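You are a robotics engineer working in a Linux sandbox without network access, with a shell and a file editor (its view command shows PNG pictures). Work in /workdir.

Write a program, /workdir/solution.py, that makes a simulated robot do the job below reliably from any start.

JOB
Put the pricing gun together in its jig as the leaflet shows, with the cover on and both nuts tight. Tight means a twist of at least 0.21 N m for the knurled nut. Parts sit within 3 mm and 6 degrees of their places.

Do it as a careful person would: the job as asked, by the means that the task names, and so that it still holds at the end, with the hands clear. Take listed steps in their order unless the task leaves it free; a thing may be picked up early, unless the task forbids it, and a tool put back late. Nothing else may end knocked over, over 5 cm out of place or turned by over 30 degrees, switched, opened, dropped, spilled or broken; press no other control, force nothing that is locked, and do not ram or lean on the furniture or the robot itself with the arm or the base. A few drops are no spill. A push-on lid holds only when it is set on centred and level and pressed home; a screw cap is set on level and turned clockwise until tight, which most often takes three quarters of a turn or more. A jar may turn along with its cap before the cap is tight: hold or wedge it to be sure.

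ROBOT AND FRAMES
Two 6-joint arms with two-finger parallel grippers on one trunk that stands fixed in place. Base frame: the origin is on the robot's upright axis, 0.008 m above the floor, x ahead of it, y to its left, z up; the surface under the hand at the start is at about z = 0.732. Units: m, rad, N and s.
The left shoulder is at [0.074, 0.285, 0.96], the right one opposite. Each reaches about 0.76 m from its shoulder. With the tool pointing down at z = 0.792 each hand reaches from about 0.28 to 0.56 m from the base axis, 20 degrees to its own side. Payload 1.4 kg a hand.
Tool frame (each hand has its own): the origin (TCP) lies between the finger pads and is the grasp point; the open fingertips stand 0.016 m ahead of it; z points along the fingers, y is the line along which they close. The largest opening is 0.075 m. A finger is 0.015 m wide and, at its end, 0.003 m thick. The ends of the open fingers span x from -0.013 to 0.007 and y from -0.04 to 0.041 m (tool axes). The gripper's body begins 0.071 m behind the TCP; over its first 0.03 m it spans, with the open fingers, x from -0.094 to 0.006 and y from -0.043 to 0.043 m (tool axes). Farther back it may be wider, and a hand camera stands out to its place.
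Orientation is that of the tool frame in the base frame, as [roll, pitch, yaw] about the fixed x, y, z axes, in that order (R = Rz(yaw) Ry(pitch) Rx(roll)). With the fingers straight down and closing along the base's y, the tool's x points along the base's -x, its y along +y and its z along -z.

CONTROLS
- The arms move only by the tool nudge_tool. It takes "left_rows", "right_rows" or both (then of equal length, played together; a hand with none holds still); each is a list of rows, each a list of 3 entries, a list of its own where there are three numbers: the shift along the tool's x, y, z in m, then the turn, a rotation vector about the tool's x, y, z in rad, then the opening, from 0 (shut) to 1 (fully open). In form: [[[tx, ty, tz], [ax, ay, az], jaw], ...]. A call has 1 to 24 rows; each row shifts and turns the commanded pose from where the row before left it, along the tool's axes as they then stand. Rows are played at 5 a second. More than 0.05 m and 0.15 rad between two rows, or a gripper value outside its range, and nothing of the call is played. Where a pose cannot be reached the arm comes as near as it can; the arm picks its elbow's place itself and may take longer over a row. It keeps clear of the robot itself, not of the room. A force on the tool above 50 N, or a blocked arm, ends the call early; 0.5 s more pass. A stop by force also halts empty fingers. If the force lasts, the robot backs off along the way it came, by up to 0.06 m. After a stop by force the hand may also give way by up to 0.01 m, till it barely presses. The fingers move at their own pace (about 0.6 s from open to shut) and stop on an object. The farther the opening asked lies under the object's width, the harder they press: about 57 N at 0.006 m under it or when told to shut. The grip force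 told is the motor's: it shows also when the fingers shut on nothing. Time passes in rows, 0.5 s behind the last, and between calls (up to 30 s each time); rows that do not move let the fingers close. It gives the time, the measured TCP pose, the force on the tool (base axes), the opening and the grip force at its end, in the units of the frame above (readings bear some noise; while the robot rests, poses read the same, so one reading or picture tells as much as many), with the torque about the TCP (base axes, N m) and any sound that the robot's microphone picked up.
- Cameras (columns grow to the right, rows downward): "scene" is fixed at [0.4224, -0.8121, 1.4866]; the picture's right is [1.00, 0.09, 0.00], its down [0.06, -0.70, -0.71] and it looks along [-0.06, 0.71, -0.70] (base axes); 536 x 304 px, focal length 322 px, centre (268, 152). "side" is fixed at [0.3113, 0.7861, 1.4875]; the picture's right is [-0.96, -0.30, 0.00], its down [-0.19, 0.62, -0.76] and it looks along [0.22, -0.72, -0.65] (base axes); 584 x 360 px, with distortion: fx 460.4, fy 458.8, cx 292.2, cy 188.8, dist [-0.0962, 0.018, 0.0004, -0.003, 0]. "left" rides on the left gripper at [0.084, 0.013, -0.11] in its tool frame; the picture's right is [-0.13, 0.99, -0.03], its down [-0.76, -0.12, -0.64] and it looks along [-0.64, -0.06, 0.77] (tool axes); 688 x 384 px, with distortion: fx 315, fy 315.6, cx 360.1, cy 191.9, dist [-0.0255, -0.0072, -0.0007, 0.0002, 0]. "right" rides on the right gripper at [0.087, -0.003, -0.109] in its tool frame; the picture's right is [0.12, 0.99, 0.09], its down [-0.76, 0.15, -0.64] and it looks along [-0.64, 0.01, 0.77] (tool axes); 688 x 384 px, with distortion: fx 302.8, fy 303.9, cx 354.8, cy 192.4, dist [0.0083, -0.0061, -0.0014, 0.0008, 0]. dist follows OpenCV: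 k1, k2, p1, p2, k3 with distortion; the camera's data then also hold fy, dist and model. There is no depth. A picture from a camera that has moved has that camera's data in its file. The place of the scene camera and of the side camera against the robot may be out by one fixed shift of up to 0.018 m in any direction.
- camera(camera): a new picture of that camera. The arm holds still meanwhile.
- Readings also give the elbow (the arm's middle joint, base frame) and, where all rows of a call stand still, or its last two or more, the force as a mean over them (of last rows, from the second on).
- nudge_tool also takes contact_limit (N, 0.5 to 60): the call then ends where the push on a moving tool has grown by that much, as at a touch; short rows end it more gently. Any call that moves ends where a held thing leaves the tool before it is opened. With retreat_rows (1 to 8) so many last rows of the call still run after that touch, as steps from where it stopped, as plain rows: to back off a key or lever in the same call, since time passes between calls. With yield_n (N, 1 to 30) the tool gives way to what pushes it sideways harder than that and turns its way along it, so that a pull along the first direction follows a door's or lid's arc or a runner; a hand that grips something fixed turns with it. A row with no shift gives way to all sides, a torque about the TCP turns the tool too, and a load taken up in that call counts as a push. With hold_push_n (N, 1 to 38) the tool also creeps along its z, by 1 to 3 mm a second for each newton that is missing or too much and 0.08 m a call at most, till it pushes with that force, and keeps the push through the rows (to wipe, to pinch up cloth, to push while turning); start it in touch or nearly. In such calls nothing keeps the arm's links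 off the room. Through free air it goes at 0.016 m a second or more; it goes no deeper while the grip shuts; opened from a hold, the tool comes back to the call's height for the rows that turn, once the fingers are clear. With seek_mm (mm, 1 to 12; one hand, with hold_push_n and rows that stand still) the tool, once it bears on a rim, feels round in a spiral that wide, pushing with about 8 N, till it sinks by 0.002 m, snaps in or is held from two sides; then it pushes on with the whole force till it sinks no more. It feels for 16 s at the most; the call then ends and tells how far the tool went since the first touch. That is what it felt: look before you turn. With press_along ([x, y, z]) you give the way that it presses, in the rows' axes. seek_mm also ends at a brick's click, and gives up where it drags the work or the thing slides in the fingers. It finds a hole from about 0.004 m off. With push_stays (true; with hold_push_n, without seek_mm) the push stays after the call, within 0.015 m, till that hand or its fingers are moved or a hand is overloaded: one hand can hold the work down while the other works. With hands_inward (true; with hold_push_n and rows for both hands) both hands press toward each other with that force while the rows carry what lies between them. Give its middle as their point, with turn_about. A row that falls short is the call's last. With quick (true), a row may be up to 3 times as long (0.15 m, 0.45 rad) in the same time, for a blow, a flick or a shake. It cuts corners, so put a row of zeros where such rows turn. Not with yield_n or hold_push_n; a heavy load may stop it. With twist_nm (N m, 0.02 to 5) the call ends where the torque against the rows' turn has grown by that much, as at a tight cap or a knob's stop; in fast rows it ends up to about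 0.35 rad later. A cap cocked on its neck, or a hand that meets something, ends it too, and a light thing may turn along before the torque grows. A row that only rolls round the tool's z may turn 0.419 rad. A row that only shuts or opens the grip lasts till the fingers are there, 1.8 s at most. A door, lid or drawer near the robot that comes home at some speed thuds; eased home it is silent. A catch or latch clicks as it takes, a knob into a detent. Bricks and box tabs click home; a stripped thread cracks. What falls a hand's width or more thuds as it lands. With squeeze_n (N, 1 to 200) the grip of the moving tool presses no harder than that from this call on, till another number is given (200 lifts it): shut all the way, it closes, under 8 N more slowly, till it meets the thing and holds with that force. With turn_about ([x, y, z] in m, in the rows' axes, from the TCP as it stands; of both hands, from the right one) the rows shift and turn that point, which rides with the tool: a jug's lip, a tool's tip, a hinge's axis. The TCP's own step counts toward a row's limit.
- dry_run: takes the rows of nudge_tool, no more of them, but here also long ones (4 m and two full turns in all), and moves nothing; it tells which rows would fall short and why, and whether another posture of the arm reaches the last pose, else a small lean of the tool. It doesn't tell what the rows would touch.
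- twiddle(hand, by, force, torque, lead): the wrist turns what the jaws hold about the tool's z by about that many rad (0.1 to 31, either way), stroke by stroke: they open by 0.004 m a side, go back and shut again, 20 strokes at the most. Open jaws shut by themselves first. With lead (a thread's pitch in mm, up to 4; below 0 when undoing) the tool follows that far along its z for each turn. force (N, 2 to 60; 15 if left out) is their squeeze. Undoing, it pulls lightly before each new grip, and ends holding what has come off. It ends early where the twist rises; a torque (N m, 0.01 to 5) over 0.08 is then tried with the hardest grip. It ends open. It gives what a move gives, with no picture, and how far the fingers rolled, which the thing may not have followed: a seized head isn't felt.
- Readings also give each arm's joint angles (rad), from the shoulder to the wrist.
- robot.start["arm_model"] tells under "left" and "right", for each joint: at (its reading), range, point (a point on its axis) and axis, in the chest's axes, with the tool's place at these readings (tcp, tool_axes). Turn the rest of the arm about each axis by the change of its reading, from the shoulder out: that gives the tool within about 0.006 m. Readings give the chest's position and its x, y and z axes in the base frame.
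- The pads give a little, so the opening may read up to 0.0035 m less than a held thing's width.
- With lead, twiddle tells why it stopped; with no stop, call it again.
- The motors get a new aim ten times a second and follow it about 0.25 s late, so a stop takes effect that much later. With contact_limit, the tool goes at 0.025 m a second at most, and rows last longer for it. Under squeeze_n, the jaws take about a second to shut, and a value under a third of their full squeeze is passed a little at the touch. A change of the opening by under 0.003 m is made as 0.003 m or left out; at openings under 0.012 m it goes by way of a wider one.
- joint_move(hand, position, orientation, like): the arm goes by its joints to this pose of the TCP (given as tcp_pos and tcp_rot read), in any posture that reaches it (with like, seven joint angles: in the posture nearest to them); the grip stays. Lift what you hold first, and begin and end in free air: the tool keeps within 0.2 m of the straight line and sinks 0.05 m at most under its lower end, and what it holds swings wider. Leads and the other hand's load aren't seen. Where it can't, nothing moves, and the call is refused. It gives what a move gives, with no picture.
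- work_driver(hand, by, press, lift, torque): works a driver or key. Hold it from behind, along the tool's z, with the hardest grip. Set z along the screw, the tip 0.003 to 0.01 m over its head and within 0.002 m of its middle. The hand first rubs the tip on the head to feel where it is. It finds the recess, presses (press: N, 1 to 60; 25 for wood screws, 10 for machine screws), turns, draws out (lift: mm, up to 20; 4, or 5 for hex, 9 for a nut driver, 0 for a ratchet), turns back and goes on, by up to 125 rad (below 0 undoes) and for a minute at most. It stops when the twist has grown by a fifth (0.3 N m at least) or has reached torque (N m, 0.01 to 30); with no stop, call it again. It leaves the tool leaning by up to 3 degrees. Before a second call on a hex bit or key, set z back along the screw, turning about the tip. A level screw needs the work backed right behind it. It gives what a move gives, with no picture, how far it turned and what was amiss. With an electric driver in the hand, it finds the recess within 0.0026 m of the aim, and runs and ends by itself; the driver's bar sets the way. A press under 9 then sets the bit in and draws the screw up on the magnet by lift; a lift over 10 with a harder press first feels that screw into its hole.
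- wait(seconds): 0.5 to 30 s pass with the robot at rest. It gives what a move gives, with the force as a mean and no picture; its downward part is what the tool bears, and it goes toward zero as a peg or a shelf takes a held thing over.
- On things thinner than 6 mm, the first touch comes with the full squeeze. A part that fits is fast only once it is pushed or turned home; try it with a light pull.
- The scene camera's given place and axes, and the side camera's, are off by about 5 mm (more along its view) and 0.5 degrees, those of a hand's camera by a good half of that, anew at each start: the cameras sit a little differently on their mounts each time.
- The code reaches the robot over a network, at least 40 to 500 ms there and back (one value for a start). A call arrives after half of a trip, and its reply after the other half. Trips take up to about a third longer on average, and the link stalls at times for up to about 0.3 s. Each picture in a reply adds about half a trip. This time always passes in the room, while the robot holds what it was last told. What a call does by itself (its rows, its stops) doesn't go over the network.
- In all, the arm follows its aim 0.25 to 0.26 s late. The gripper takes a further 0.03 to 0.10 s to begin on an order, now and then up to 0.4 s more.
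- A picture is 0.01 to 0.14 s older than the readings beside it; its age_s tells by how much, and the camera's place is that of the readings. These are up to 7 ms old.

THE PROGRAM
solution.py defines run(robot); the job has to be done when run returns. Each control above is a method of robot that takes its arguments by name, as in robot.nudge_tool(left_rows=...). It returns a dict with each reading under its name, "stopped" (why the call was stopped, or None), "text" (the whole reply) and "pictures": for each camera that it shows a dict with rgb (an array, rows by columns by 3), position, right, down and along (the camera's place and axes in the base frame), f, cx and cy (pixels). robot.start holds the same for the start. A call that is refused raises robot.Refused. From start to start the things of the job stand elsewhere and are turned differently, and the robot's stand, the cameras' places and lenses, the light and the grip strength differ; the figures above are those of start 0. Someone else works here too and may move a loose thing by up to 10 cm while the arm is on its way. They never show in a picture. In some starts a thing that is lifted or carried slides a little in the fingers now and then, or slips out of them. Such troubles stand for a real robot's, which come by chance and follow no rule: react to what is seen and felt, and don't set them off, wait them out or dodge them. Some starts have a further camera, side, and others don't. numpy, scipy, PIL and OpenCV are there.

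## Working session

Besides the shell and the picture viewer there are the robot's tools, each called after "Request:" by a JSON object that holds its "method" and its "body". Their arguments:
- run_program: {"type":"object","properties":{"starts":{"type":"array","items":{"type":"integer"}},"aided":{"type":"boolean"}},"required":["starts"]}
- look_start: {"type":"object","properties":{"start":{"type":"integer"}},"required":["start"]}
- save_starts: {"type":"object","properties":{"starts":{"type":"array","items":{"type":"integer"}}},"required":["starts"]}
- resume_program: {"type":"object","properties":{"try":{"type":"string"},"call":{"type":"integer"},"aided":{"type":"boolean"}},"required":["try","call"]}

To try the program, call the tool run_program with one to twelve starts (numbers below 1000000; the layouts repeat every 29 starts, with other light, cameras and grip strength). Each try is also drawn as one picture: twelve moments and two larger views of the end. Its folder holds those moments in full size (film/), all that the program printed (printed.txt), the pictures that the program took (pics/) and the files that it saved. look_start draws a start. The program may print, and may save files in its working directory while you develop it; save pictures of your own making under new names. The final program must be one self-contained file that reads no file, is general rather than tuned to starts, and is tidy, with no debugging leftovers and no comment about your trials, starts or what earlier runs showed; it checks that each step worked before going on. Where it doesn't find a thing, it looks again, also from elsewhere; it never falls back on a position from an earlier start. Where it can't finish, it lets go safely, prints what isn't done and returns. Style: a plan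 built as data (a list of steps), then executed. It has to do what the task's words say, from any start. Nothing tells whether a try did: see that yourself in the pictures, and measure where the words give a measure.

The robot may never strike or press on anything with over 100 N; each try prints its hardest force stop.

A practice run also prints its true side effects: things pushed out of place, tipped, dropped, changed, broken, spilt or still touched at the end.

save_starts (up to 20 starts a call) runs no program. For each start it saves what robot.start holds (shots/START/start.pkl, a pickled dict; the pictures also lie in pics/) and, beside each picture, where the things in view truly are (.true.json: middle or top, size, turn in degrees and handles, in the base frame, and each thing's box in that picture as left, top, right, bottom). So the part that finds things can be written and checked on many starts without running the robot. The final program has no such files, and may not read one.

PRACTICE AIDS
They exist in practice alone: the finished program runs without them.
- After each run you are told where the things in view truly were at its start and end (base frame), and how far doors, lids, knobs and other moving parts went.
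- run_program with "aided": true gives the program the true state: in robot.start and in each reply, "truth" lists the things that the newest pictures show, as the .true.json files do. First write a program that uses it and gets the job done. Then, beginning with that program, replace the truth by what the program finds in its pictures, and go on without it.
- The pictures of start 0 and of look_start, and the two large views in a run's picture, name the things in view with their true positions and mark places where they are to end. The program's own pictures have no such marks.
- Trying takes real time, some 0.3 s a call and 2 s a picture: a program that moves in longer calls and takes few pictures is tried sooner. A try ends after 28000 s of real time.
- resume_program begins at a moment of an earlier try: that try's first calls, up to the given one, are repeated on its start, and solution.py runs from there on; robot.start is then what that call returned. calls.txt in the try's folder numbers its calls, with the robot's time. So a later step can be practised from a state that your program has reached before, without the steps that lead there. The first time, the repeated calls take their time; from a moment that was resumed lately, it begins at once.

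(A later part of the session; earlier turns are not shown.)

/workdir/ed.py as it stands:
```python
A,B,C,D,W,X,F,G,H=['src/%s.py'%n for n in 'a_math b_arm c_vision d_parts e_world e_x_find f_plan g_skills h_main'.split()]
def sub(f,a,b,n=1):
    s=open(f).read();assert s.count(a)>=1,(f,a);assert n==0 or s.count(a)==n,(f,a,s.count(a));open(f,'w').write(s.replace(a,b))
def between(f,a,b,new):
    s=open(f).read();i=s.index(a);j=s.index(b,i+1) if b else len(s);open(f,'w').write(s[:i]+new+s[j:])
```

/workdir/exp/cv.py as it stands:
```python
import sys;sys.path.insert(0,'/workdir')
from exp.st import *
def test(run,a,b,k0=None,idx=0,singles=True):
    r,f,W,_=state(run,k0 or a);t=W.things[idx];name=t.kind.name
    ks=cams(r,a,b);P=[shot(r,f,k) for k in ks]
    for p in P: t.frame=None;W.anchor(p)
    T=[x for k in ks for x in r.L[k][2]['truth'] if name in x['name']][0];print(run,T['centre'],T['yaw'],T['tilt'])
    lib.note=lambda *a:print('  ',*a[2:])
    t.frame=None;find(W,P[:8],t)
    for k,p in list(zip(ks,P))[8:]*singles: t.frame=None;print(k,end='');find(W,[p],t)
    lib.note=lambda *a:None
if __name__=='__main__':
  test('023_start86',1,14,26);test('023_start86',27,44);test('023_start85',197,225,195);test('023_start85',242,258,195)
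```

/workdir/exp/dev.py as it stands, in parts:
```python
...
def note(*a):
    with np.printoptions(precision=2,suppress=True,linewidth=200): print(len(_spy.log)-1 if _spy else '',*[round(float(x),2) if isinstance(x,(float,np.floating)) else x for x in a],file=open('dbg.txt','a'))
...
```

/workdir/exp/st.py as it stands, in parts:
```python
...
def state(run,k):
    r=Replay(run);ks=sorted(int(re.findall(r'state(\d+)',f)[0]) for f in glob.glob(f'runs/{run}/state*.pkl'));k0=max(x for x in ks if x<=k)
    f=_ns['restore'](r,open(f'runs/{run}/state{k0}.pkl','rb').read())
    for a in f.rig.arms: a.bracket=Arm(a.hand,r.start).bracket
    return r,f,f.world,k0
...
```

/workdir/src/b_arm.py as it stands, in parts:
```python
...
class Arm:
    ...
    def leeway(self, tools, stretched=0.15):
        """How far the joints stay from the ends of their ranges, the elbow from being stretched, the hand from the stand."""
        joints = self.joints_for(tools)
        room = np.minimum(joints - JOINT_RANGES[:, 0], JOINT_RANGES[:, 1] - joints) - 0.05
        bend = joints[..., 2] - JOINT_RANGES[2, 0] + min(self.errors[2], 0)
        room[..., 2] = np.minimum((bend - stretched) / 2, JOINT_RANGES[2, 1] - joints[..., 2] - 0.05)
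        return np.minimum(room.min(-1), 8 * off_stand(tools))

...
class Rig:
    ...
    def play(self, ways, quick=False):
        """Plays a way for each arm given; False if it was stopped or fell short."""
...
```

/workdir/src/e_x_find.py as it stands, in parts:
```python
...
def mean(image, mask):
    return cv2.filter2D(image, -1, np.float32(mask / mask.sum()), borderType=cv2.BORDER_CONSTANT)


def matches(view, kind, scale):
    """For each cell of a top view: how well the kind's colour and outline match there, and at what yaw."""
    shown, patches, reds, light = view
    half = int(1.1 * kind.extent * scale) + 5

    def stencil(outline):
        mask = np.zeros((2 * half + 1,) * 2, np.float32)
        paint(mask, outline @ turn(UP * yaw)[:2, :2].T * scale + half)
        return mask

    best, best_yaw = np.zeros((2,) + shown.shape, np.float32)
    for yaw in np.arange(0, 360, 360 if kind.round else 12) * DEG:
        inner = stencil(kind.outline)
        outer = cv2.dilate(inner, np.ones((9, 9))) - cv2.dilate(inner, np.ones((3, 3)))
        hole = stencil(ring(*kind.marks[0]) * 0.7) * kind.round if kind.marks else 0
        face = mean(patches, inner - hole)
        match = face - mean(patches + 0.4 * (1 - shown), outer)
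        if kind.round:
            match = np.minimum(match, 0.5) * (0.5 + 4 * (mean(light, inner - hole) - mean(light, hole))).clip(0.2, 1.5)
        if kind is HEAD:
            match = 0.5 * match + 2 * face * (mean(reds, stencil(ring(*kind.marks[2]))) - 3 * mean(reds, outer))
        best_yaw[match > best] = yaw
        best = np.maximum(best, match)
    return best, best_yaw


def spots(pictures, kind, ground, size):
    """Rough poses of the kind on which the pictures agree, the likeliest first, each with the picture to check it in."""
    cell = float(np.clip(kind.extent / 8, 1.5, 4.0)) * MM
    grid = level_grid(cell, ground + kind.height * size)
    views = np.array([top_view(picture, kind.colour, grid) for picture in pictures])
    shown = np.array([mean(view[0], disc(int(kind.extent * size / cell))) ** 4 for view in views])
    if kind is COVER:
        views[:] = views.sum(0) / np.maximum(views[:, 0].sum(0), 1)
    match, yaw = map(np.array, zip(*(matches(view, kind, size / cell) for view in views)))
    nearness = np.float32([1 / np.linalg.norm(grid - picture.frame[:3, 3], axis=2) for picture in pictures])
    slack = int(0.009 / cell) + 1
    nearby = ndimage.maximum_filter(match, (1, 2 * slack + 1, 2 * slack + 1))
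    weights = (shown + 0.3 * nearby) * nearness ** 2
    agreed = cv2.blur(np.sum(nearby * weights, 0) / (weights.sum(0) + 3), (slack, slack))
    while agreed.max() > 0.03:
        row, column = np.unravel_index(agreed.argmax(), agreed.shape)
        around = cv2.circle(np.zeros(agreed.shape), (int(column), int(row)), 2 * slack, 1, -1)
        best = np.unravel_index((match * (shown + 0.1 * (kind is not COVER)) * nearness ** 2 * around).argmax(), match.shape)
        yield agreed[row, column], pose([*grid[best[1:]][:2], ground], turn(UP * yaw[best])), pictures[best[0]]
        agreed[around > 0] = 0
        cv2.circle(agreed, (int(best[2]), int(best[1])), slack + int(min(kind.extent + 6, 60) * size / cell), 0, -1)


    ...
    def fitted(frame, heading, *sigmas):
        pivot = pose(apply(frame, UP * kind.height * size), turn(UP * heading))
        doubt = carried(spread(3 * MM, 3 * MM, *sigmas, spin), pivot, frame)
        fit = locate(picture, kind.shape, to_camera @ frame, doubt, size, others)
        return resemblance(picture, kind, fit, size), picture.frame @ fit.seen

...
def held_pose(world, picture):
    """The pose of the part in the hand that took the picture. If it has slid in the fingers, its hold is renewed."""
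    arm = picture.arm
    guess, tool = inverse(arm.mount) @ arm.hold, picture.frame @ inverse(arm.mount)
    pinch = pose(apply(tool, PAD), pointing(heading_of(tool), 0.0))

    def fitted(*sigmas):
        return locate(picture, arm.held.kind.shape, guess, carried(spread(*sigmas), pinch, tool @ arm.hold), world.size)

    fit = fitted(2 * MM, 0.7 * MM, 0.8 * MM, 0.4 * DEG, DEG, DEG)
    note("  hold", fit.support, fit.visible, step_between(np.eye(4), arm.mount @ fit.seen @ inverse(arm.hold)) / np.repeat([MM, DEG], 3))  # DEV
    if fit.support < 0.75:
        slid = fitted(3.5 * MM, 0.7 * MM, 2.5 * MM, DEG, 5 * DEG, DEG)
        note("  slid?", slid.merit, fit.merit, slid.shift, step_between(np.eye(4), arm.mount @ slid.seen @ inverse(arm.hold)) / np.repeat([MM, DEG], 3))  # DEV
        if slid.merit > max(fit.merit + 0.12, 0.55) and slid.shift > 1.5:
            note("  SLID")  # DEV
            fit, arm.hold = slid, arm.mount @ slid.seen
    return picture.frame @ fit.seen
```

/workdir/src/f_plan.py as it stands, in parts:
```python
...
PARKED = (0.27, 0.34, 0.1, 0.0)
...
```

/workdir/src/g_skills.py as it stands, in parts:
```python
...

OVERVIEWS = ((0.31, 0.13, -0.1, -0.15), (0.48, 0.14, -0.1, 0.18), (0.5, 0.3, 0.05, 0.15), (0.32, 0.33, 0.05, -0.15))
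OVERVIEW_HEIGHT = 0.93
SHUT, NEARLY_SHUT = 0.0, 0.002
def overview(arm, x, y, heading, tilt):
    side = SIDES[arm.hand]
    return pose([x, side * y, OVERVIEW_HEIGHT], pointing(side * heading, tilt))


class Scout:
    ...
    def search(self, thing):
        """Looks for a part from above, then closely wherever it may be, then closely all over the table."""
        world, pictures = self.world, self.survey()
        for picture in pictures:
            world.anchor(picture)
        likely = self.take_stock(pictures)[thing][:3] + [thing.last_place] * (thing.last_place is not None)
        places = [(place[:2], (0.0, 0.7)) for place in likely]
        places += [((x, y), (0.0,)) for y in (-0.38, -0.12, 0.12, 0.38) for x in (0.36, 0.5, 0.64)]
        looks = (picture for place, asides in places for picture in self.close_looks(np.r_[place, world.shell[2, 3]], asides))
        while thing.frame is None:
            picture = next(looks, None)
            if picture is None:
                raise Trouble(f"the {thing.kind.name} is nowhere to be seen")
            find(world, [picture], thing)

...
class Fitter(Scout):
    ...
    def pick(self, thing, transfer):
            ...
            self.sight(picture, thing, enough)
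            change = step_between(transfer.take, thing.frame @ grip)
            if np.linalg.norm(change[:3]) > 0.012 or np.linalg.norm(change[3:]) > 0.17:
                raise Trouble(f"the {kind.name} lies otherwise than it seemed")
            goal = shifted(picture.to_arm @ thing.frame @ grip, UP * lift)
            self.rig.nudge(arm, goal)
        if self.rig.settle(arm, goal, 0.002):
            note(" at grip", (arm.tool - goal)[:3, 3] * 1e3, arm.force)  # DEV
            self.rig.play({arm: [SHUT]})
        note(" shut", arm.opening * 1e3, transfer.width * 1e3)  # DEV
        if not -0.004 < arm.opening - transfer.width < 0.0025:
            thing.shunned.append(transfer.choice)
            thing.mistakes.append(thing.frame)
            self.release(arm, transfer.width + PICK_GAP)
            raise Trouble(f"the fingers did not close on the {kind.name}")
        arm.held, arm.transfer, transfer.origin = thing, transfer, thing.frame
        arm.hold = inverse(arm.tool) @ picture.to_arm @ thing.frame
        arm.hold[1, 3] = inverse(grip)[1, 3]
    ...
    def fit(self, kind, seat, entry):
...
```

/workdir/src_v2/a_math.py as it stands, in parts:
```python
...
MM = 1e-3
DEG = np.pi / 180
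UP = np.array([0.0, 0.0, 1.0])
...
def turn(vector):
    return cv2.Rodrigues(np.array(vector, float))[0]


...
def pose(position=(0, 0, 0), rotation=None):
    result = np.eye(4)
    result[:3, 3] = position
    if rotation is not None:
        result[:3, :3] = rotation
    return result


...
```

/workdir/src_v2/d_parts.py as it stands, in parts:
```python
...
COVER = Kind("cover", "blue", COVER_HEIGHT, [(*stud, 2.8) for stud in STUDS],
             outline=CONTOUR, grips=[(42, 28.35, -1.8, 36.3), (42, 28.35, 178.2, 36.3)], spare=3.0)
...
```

View /workdir/v/a.png

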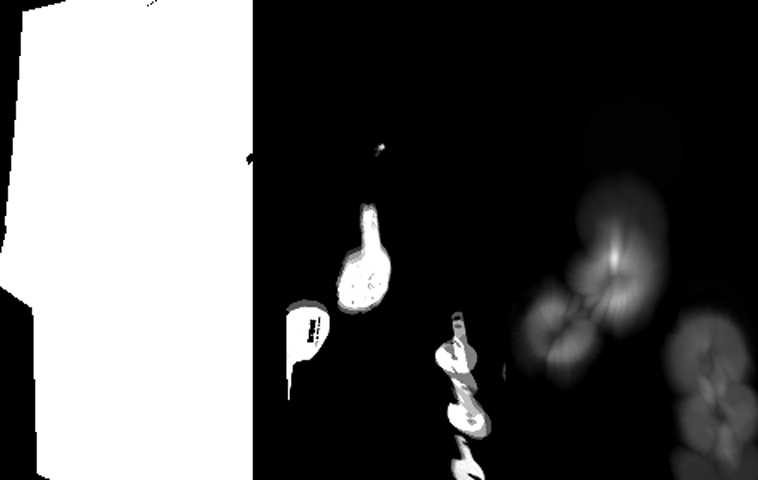

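```bash
cd /workdir && export OMP_NUM_THREADS=1 && python - <<'E'
from ed import *
sub(X,'face = mean(patches, inner - hole)','face = mean(patches + 0.6 * (1 - shown) * (kind is COVER), inner - hole)')
sub(X,'''    while agreed.max() > 0.03:''','''    agreed[agreed < 0.999 * ndimage.maximum_filter(agreed, 5)] = 0
    while agreed.max() > 0.03:''')
sub(X,'''        views[:] = views.sum(0) / np.maximum(views[:, 0].sum(0), 1)
''','''        views = [views.sum(0) / np.maximum(views[:, 0].sum(0), 1)]
''')
sub(X,'''        best = np.unravel_index((match * (shown + 0.1 * (kind is not COVER)) * nearness ** 2 * around).argmax(), match.shape)
        yield agreed[row, column], pose([*grid[best[1:]][:2], ground], turn(UP * yaw[best])), pictures[best[0]]
''','''        index, *best = np.unravel_index((merit * around).argmax(), merit.shape)
        frame = pose([*grid[tuple(best)][:2], ground], turn(UP * yaw[(index % len(yaw), *best)]))
        yield agreed[row, column], frame, pictures[index]
''')
sub(X,'(int(best[2]), int(best[1]))','(int(best[1]), int(best[0]))')
sub(X,'''    agreed[agreed < 0.999''','''    merit = match * (shown + (0.001 if kind is COVER else 0.1)) * nearness ** 2
    agreed[agreed < 0.999''')
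sub(X,'slid = fitted(3.5 * MM, 0.7 * MM, 2.5 * MM, DEG, 5 * DEG, DEG)','slid = fitted(3.5 * MM, 0.7 * MM, 2 * MM, DEG, 3 * DEG, DEG)')
sub(X,'max(fit.merit + 0.12, 0.55) and slid.shift > 1.5','max(fit.merit + 0.2, 0.6) and slid.shift > 2')
sub(G,'OVERVIEWS = ((0.31, 0.13, -0.1, -0.15), (0.48, 0.14, -0.1, 0.18), (0.5, 0.3, 0.05, 0.15), (0.32, 0.33, 0.05, -0.15))','OVERVIEWS = ((0.3, 0.13, -0.1, -0.3), (0.48, 0.14, -0.1, 0.18), (0.5, 0.3, 0.05, 0.15), (0.3, 0.33, 0.05, -0.3))')
sub(G,'for x in (0.36, 0.5, 0.64)]','for x in (0.32, 0.48, 0.64)]')
sub(G,'''            self.rig.play({arm: [SHUT]})
        note(" shut"''','''            self.rig.play({arm: [transfer.width - 0.002, SHUT]})
        note(" shut"''')
E
python exp/cv.py | cut -c1-100 | grep -v None; python - <<'E'
from exp.st import *
r,f,W,k0=state('023_start86',26)
for a in f.rig.arms:
  for x,y,h,t in OVERVIEWS: print([round(float(a.leeway(overview(a,x,y,h+s,t))),2) for s in(0,.35,-.35)],end=' ')
  print(a.leeway(overview(a,*PARKED)))
E
tail -22 exp/ev.py
```

```text
023_start86 [0.288, 0.286, 0.766] 98.0 0
   [0.21, 0.2, 0.12] (array([302.331, 270.482, 775.808]), 88, 24)
023_start86 [0.288, 0.286, 0.766] 98.0 0
   [0.87, 0.68, 0.22] (array([280.507, 289.729, 756.542]), 98, 0)
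42   [0.12, 0.07, 0.01] (array([304.61 , 146.716, 755.748]), -95, 0)
44   [0.05, 0.01, 0.0] (array([ 434.689, -148.85 ,  755.398]), 54, 0)
023_start85 [0.367, 0.147, 0.768] -96.0 14
   [0.76, 0.18, 0.18] (array([377.083, 151.681, 750.764]), -96, 14)
212   [0.05, 0.0, -0.03] (array([398.894,  37.714, 741.535]), -69, 0)
214   [0.06, 0.0, -0.1] (array([406.335,  12.095, 741.42 ]), -49, 0)
217   [0.04, 0.0, 0.0] (array([ 269.301, -465.85 ,  732.247]), -10, 0)
219   [0.01, 0.0, 0.0] (array([ 682.546, -264.112,  733.292]), 172, 0)
221   [0.06, 0.05, 0.0] (array([ 692.866, -380.232,  734.112]), 144, 0)
223   [0.75, 0.16, 0.0] (array([376.35 , 150.874, 751.634]), -96, 14)
225   [0.12, 0.05, 0.03] (array([523.183, -76.348, 741.616]), -93, 0)
023_start85 [0.367, 0.147, 0.768] -96.0 14
   [0.86, 0.25, 0.2] (array([374.792, 151.992, 749.181]), -96, 14)
256   [0.72, 0.12, 0.01] (array([376.885, 151.366, 751.2  ]), -96, 13)
[0.09, 0.16, 0.05] [0.29, 0.26, 0.3] [0.27, 0.26, 0.27] [0.14, 0.15, 0.16] 0.3075170676442702
[0.16, 0.23, 0.12] [0.3, 0.3, 0.3] [0.31, 0.31, 0.31] [0.21, 0.22, 0.23] 0.3075170676442702
if __name__=='__main__':
  rnd=np.random.default_rng(0)
  for run in sys.argv[1:]:
    r,f,W=setup(run);P=bearings(r,f);f.take_stock(P);T=true_at(W,r,None);out=[]
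    for t in W.things:
        if t.frame is None: out.append('MISSING '+t.kind.name);continue
        e,l,y,tt=err(W,t.kind,t.frame,T)
        if np.linalg.norm(e)>8 or abs(l)>4 or abs(y)>6 or tt>3: out.append('%s %.2f %s lean %+.0f/%d yaw %.0f'%(t.kind.name,t.score,e.round(),l,tt,y))
    print(run,out,flush=True);n=0
    for line in open(f'runs/{run}/dbg.txt'):
        m=re.match(r'(\d+)  sight ([a-z ]+) ',line)
        if not m: continue
        k=int(m[1]);T=true_at(W,r,k);kind=[t.kind for t in W.things if t.kind.name==m[2]][0]
        W.things=[Thing(kk) for kk,g,t in T]
        for t,(kk,g,_) in zip(W.things,T):
            t.frame=g
            if kk is COVER and distance(g,W.in_shell(0,0,WALL))<0.012: t.seat=(0,0,WALL,0)
        p=shot(r,f,k);W.anchor(p);c=[t for t in W.things if t.kind is kind]
        if not c: continue
        th=min(c,key=lambda t:np.linalg.norm(p.pixels(t.frame[:3,3])-[350,130]));s,fr=inspect(W,p,th,shifted(th.frame,rnd.normal(size=3)*[.002,.002,0]));e,l,y,tt=err(W,kind,fr,T);n+=1
        if np.linalg.norm(e)>5 or abs(l)>3 or abs(y)>4 or s<0.5 or tt>3: print('   ',k,kind.name,'%.2f'%s,e.round(1),'lean %+.0f/%d yaw %.0f'%(l,tt,y),p.anchored,flush=True)
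    print('    sights',n)
```

```bash
cd /workdir && cat build.sh ed.py sm.sh && wc -l src/*.py && cat src/a_math.py src/b_arm.py
```

```text
#!/bin/sh
# build.sh dev [extra files] | build.sh final
cd /workdir
if [ "$1" = dev ]; then shift; cat src/*.py "$@" exp/dev.py > solution.py; else cat src/*.py | grep -v '# DEV$' > solution.py; fi
python -m py_compile solution.py && (python -m pyflakes solution.py 2>/dev/null; wc -l solution.py)
A,B,C,D,W,X,F,G,H=['src/%s.py'%n for n in 'a_math b_arm c_vision d_parts e_world e_x_find f_plan g_skills h_main'.split()]
def sub(f,a,b,n=1):
    s=open(f).read();assert s.count(a)>=1,(f,a);assert n==0 or s.count(a)==n,(f,a,s.count(a));open(f,'w').write(s.replace(a,b))
def between(f,a,b,new):
    s=open(f).read();i=s.index(a);j=s.index(b,i+1) if b else len(s);open(f,'w').write(s[:i]+new+s[j:])
#!/bin/sh
# sm.sh RUN: short digest
for d in runs/$1_*; do echo "== $d $(grep -c TRY $d/dbg.txt) tries"; grep -E "TROUBLE|SLID|CAUGHT|TIGHT|real s|strokes|!!" $d/dbg.txt | sed -E 's/TIGHT \[.*(( +[-0-9.]+){3}) *\]/TIGHT\1/; s/ +/ /g' | cut -c1-110 | tr '\n' '|'; echo; done
   88 src/a_math.py
  244 src/b_arm.py
  352 src/c_vision.py
   84 src/d_parts.py
  246 src/e_world.py
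  205 src/e_x_find.py
  126 src/f_plan.py
  444 src/g_skills.py
   46 src/h_main.py
 1835 total
from itertools import cycle, islice

import cv2
import numpy as np
from scipy import ndimage
from scipy.spatial.transform import Rotation

MM = 1e-3
DEG = np.pi / 180
UP = np.array([0.0, 0.0, 1.0])
SIDES = {"left": 1, "right": -1}


# ---------------------------------------------------------------- poses

def turn(vector):
    return cv2.Rodrigues(np.array(vector, float))[0]


def turn_vector(rotation):
    skew = (rotation - rotation.T)[[2, 0, 1], [1, 2, 0]] / 2
    sine, cosine = np.linalg.norm(skew), (np.trace(rotation) - 1) / 2
    if cosine < -0.99:
        return Rotation.from_matrix(rotation).as_rotvec()
    return skew * (np.arctan2(sine, cosine) / sine if sine > 1e-12 else 1.0)


def pose(position=(0, 0, 0), rotation=None):
    result = np.eye(4)
    result[:3, 3] = position
    if rotation is not None:
        result[:3, :3] = rotation
    return result


def inverse(frame):
    return pose(-frame[:3, :3].T @ frame[:3, 3], frame[:3, :3].T)


def apply(frame, points):
    return np.asarray(points, float) @ frame[:3, :3].T + frame[:3, 3]


def shifted(frame, shift):
    return pose(frame[:3, 3] + shift, frame[:3, :3])


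def stepped(frame, step):
    """The frame after a shift and a turn along its own axes."""
    return frame @ pose(step[:3], turn(step[3:]))


def step_between(start, end):
    relative = inverse(start) @ end
    return np.r_[relative[:3, 3], turn_vector(relative[:3, :3])]


def distance(first, second):
    return np.linalg.norm((first - second)[:3, 3])


def wrap(angle):
    return (angle + np.pi) % (2 * np.pi) - np.pi


def yaw_of(frame):
    return np.arctan2(frame[1, 0] - frame[0, 1], frame[0, 0] + frame[1, 1])


def lean_of(frame):
    return np.arccos(np.clip(frame[2, 2], -1, 1))


def unit(vectors):
    return vectors / np.maximum(np.linalg.norm(vectors, axis=-1, keepdims=True), 1e-12)


def cross2(a, b):
    return a[..., 0] * b[..., 1] - a[..., 1] * b[..., 0]


def best_of(scored):
    return max(scored, key=lambda each: each[0])


def spread(*sigmas):
    return np.diag(np.square(sigmas))


# ---------------------------------------------------------------- arms

ARM_BASES = {"left": np.array([0.06, 0.3, 0.96]), "right": np.array([0.06, -0.3, 0.96])}
LINKS = np.array([[0, 0, 0], [0.02, 0, 0], [0, 0, 0.264], [0.245, 0, 0.06], [0.074, 0, 0], [0, 0, 0]])
AXES = np.array([[0, 0, 1], [0, 1, 0], [0, 1, 0], [0, 1, 0], [0, 0, -1], [1, 0, 0]], float)
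FLANGE_TO_TOOL = pose([0.1663, 0, -0.044], [[0, 0, 1], [0, 1, 0], [-1, 0, 0]])
JOINT_RANGES = np.array([[-2.0, 2.0], [-1.53, 2.05], [-1.33, 1.48], [-1.53, 1.53], [-1.53, 1.53], [-2.05, 2.05]])
STAND_CORNER = np.array([0.144, 0.827])
JOINT_LAG = np.array([0.0023, 0.0064, 0.003, 0.0024, 0.003, 0.0034])
JOINT_PLAY = 0.2 * DEG
FULL_OPENING = 0.075
PAD = np.array([-0.002, 0, 0.012])
ROWS_PER_CALL = 24


class Trouble(Exception):
    """A step did not work out."""


def pointing(heading, tilt):
    """Tool axes for fingers that point down and lean by tilt toward the heading."""
    heading, tilt = np.broadcast_arrays(heading, tilt)
    ahead = np.stack([np.cos(heading), np.sin(heading), np.zeros(heading.shape)], -1)
    along = np.sin(tilt)[..., None] * ahead - np.cos(tilt)[..., None] * UP
    closing = np.cross(UP, ahead)
    return np.stack([np.cross(closing, along), closing, along], -1)


def heading_of(tool):
    return np.arctan2(-tool[0, 1], tool[1, 1])


def chain(hand, joints):
    """The tool's pose, and a point on each joint's axis with that axis."""
    frame, points, axes = pose(ARM_BASES[hand]), [], []
    for link, axis, angle in zip(LINKS, AXES, joints):
        frame = frame @ pose(link, turn(axis * angle))
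        points.append(frame[:3, 3])
        axes.append(frame[:3, :3] @ axis)
    return frame @ FLANGE_TO_TOOL, np.array(points), np.array(axes)


def solve(hand, tools):
    """Joint angles for any number of tool poses; a pose that is too far off gets an almost straight elbow."""
    flange = tools @ inverse(FLANGE_TO_TOOL)
    x, y, z = np.moveaxis(flange[..., :3, 3] - ARM_BASES[hand], -1, 0)
    swing = np.arctan2(y, x)
    cosine, sine = np.cos(swing)[..., None], np.sin(swing)[..., None]
    outward = cosine * flange[..., 0, :3] + sine * flange[..., 1, :3]
    sideways = cosine * flange[..., 1, :3] - sine * flange[..., 0, :3]
    pitch = np.arctan2(-flange[..., 2, 0], outward[..., 0])
    out = np.hypot(x, y) - LINKS[1, 0] - LINKS[4, 0] * np.cos(pitch)
    up = z + LINKS[4, 0] * np.sin(pitch)
    upper, fore = np.linalg.norm(LINKS[2:4], axis=1)
    bend = np.arccos(np.clip((out ** 2 + up ** 2 - upper ** 2 - fore ** 2) / (2 * upper * fore), -1, 0.99))
    shoulder = np.arctan2(out, up) - np.arctan2(fore * np.sin(bend), upper + fore * np.cos(bend))
    elbow = bend - np.arctan2(LINKS[3, 0], LINKS[3, 2])
    return np.stack([swing, shoulder, elbow, pitch - shoulder - elbow, -np.arcsin(sideways[..., 0].clip(-1, 1)),
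                     np.arctan2(-sideways[..., 2], sideways[..., 1])], -1)


def off_stand(tools):
    """How far the hand and its camera stay from the robot's stand."""
    camera, body = (tools[..., [0, 2], :] @ point - STAND_CORNER for point in ([0.088, 0, -0.11, 1], [-0.029, 0, -0.04, 1]))
    gaps = np.linalg.norm(camera.clip(0), axis=-1) - 0.043, np.linalg.norm(body.clip(0), axis=-1) - 0.09, camera[..., 0]
    return np.min(gaps, 0)


class Arm:
    """One arm. Its readings are off by the errors, which the cameras find: six angles and a shift."""

    def __init__(self, hand, reply):
        self.hand = hand
        self.errors = np.zeros(9)
        self.read(reply)
        self.command, self.jaw = self.reading, self.opening
        self.mount = self.bracket = inverse(self.reading) @ Picture(reply["pictures"][hand]).frame
        self.held = self.hold = self.transfer = None

    def read(self, reply):
        value = {key: np.array(reply[f"{self.hand}_{key}"], float)
                 for key in ("tcp_pos", "tcp_rot", "opening", "contact_force", "torque")}
        self.reading = pose(value["tcp_pos"], Rotation.from_euler("xyz", value["tcp_rot"]).as_matrix())
        self.joints = solve(self.hand, self.reading)
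        self.opening, self.force, self.torque = float(value["opening"]), value["contact_force"], value["torque"]

    def has_rested(self, picture):
        """Takes a fresh reading from the place of the camera, and tells if the arm has stood still since the last one."""
        before, self.reading = self.reading, picture.frame @ inverse(self.bracket)
        self.joints = solve(self.hand, self.reading)
        return distance(before, self.reading) < 0.0013

    def tool_at(self, joints):
        return shifted(chain(self.hand, joints + self.errors[:6])[0], self.errors[6:])

    def joints_for(self, tools):
        return solve(self.hand, pose(-self.errors[6:]) @ tools) - self.errors[:6]

    def leeway(self, tools, stretched=0.15):
        """How far the joints stay from the ends of their ranges, the elbow from being stretched, the hand from the stand."""
        joints = self.joints_for(tools)
        room = np.minimum(joints - JOINT_RANGES[:, 0], JOINT_RANGES[:, 1] - joints) - 0.05
        bend = joints[..., 2] - JOINT_RANGES[2, 0] + min(self.errors[2], 0)
        room[..., 2] = np.minimum((bend - stretched) / 2, JOINT_RANGES[2, 1] - joints[..., 2] - 0.05)
        return np.minimum(room.min(-1), 8 * off_stand(tools))

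    @property
    def tool(self):
        return self.tool_at(self.joints)

    @property
    def aim(self):
        """Where the tool would be if it followed its command exactly."""
        return self.tool_at(solve(self.hand, self.command))

    @property
    def slack(self):
        """How far friction has the joints trail their command."""
        return (solve(self.hand, self.command) - self.joints).clip(-JOINT_LAG, JOINT_LAG)

    def eased(self, way):
        """The way with each joint led by as much as its friction will hold it back."""
        slack, led = self.slack, []
        for before, joints in zip([self.joints] + way, way):
            slack = (slack + (joints - before) * JOINT_LAG / 0.001).clip(-JOINT_LAG, JOINT_LAG)
            led.append(joints + slack)
        return led

    def line(self, start, goal, pace=0.03):
        """Joint angles along a straight line, a row apart."""
        step = step_between(start, goal)
        count = int(max(np.linalg.norm(step[:3]) / pace, np.linalg.norm(step[3:]) / 0.13)) + 1
        return [self.joints_for(stepped(start, step * (i + 1) / count)) for i in range(count)]

    def sweep(self, start, goal):
        """Joint angles along a way that stays within reach and changes its height evenly."""
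        first, last = self.joints_for(start), self.joints_for(goal)
        count = int(max(np.linalg.norm((goal - start)[:3, 3]) / 0.035, np.abs(last - first).max() / 0.13)) + 1
        way = []
        for share in np.arange(1, count + 1) / count:
            joints = first + share * (last - first)
            x, y, z = self.tool_at(joints)[:3, 3]
            lever = np.hypot(*([x, y] - ARM_BASES[self.hand][:2]))
            joints[1] += (z - start[2, 3] - share * (goal - start)[2, 3]) / lever
            way.append(joints)
        return way

    def rows(self, way, stretch):
        """Rows for a list of joint angles, among which a plain number is a new opening and None a pause."""
        rows, here, jaw = [], self.command, self.jaw
        for entry in way:
            jaw = entry if isinstance(entry, float) else jaw
            start, whole = here, step_between(here, chain(self.hand, entry)[0] if np.ndim(entry) else here)
            count = int(max(np.linalg.norm(whole[:3]) / 0.048, np.linalg.norm(whole[3:]) / 0.145) / stretch) + 1
            for i in range(count):
                step = step_between(here, stepped(start, whole * (i + 1) / count)).round(4)
                rows.append([step[:3].tolist(), step[3:].tolist(), float(np.clip(jaw / FULL_OPENING, 0, 1))])
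                here = stepped(here, step)
        return rows

    def follow(self, rows, stopped):
        """Keeps track of the command, which a stop sets back to the reading."""
        for shift, rotation, jaw in rows:
            self.command, self.jaw = stepped(self.command, shift + rotation), jaw * FULL_OPENING
        if stopped:
            self.command = self.reading

    def check_load(self):
        if self.held and self.opening < self.transfer.width - 0.006:
            thing, self.held = self.held, None
            thing.lose(self.tool)
            raise Trouble(f"the {thing.kind.name} slipped out of the fingers")


class Rig:
    """Both arms and the calls that move them."""

    def __init__(self, robot):
        self.robot = robot
        self.arms = [Arm(hand, robot.start) for hand in SIDES]

    def other(self, arm):
        return self.arms[arm is self.arms[0]]

    def play(self, ways, quick=False):
        """Plays a way for each arm given; False if it was stopped or fell short."""
        rows = {arm: arm.rows(way, 3 if quick else 1) for arm, way in ways.items() if way}
        length = max(map(len, rows.values()), default=0)
        for own in rows.values():
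            own += [[[0, 0, 0], [0, 0, 0], own[-1][2]]] * (length - len(own))
        for first in range(0, length, ROWS_PER_CALL):
            batch = {arm: own[first:first + ROWS_PER_CALL] for arm, own in rows.items()}
            reply = self.robot.nudge_tool(**{f"{arm.hand}_rows": own for arm, own in batch.items()}, quick=quick)
            stopped = bool(reply.get("stopped")) or "out of reach" in reply["text"]
            for arm in self.arms:
                arm.read(reply)
                arm.follow(batch.get(arm, ()), stopped and arm in batch)
            for arm in self.arms:
                arm.check_load()
            if stopped:
                return False
        return True

    def nudge(self, arm, *goals, pace=0.012):
        """Short straight moves that begin in free air, where the tool's lag also shows if the command has strayed."""
        resting = chain(arm.hand, arm.joints + arm.slack)[0]
        arm.command = stepped(arm.command, 0.15 * step_between(arm.command, resting))
        legs = (arm.line(start, goal, pace) for start, goal in zip((arm.tool,) + goals, goals))
        return self.play({arm: arm.eased(sum(legs, []))})

    def settle(self, arm, goal, within):
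        """Nudges till the tool is near the goal, asking a little less each time; False if something holds it up."""
        for count in range(8):
            if distance(goal, arm.tool) < within + 0.0005 * count:
                return True
            if arm.tool[2, 3] - arm.aim[2, 3] > 0.011 or not self.nudge(arm, goal):
                break
        return False


def gripper_pieces(opening):
    """Convex pieces of the fingers and the gripper's body, in the tool's frame."""
    tip = [(6.7, -0.4, 15.7), (6.7, 2.5, 15.7), (-6.6, -0.4, 14.5), (-6.6, 2.5, 13.5)]
    middle = [(6.7, 0, -11.5), (6.7, 7.4, -11.5), (-27.7, 0.5, -11.5), (-27.7, 5, -11.5)]
    root = [(6.7, 23, -49), (6.7, 23, -66), (6.7, 0, -66), (-55, 1, -40), (-55, 15, -49), (-55, 0, -66)]
    body = [(x, y, z) for x, near in ((7, -56), (-94, -46)) for y in (-50, 50) for z in (near, -100)]
    fingers = [(np.array(piece) * MM + [0, opening / 2, 0]) * [1, side, 1]
               for side in (-1, 1) for piece in (tip + middle, middle + root)]
    return fingers + [np.array(body) * MM]


def open_fingers(hand):
    """The edges of the fully open fingers that their own camera sees."""
    shape = Shape(1.5)
    for side in (-1, 1):
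        has_rack = (side == 1) == (hand == "left")
        end = -63.78 if has_rack else -55.67
        paths = [[(-43.33, 1.29, -30), (-6.62, -0.38, 13.48), (6.72, -0.38, 15.7), (6.72, 2.44, 15.7),
                  (6.72, 7.36, -11.49), (6.72, 22.99, -48.99), (6.72, 22.99, end), (-3.28, 22.99, end)]]
        paths += [[(6.72, -14, -56.79), (6.72, -30, -56.79)]] * has_rack
        for corners in paths:
            shape.path((np.array(corners) + [0, 37.55, 0]) * [1, side, 1])
    return shape
```

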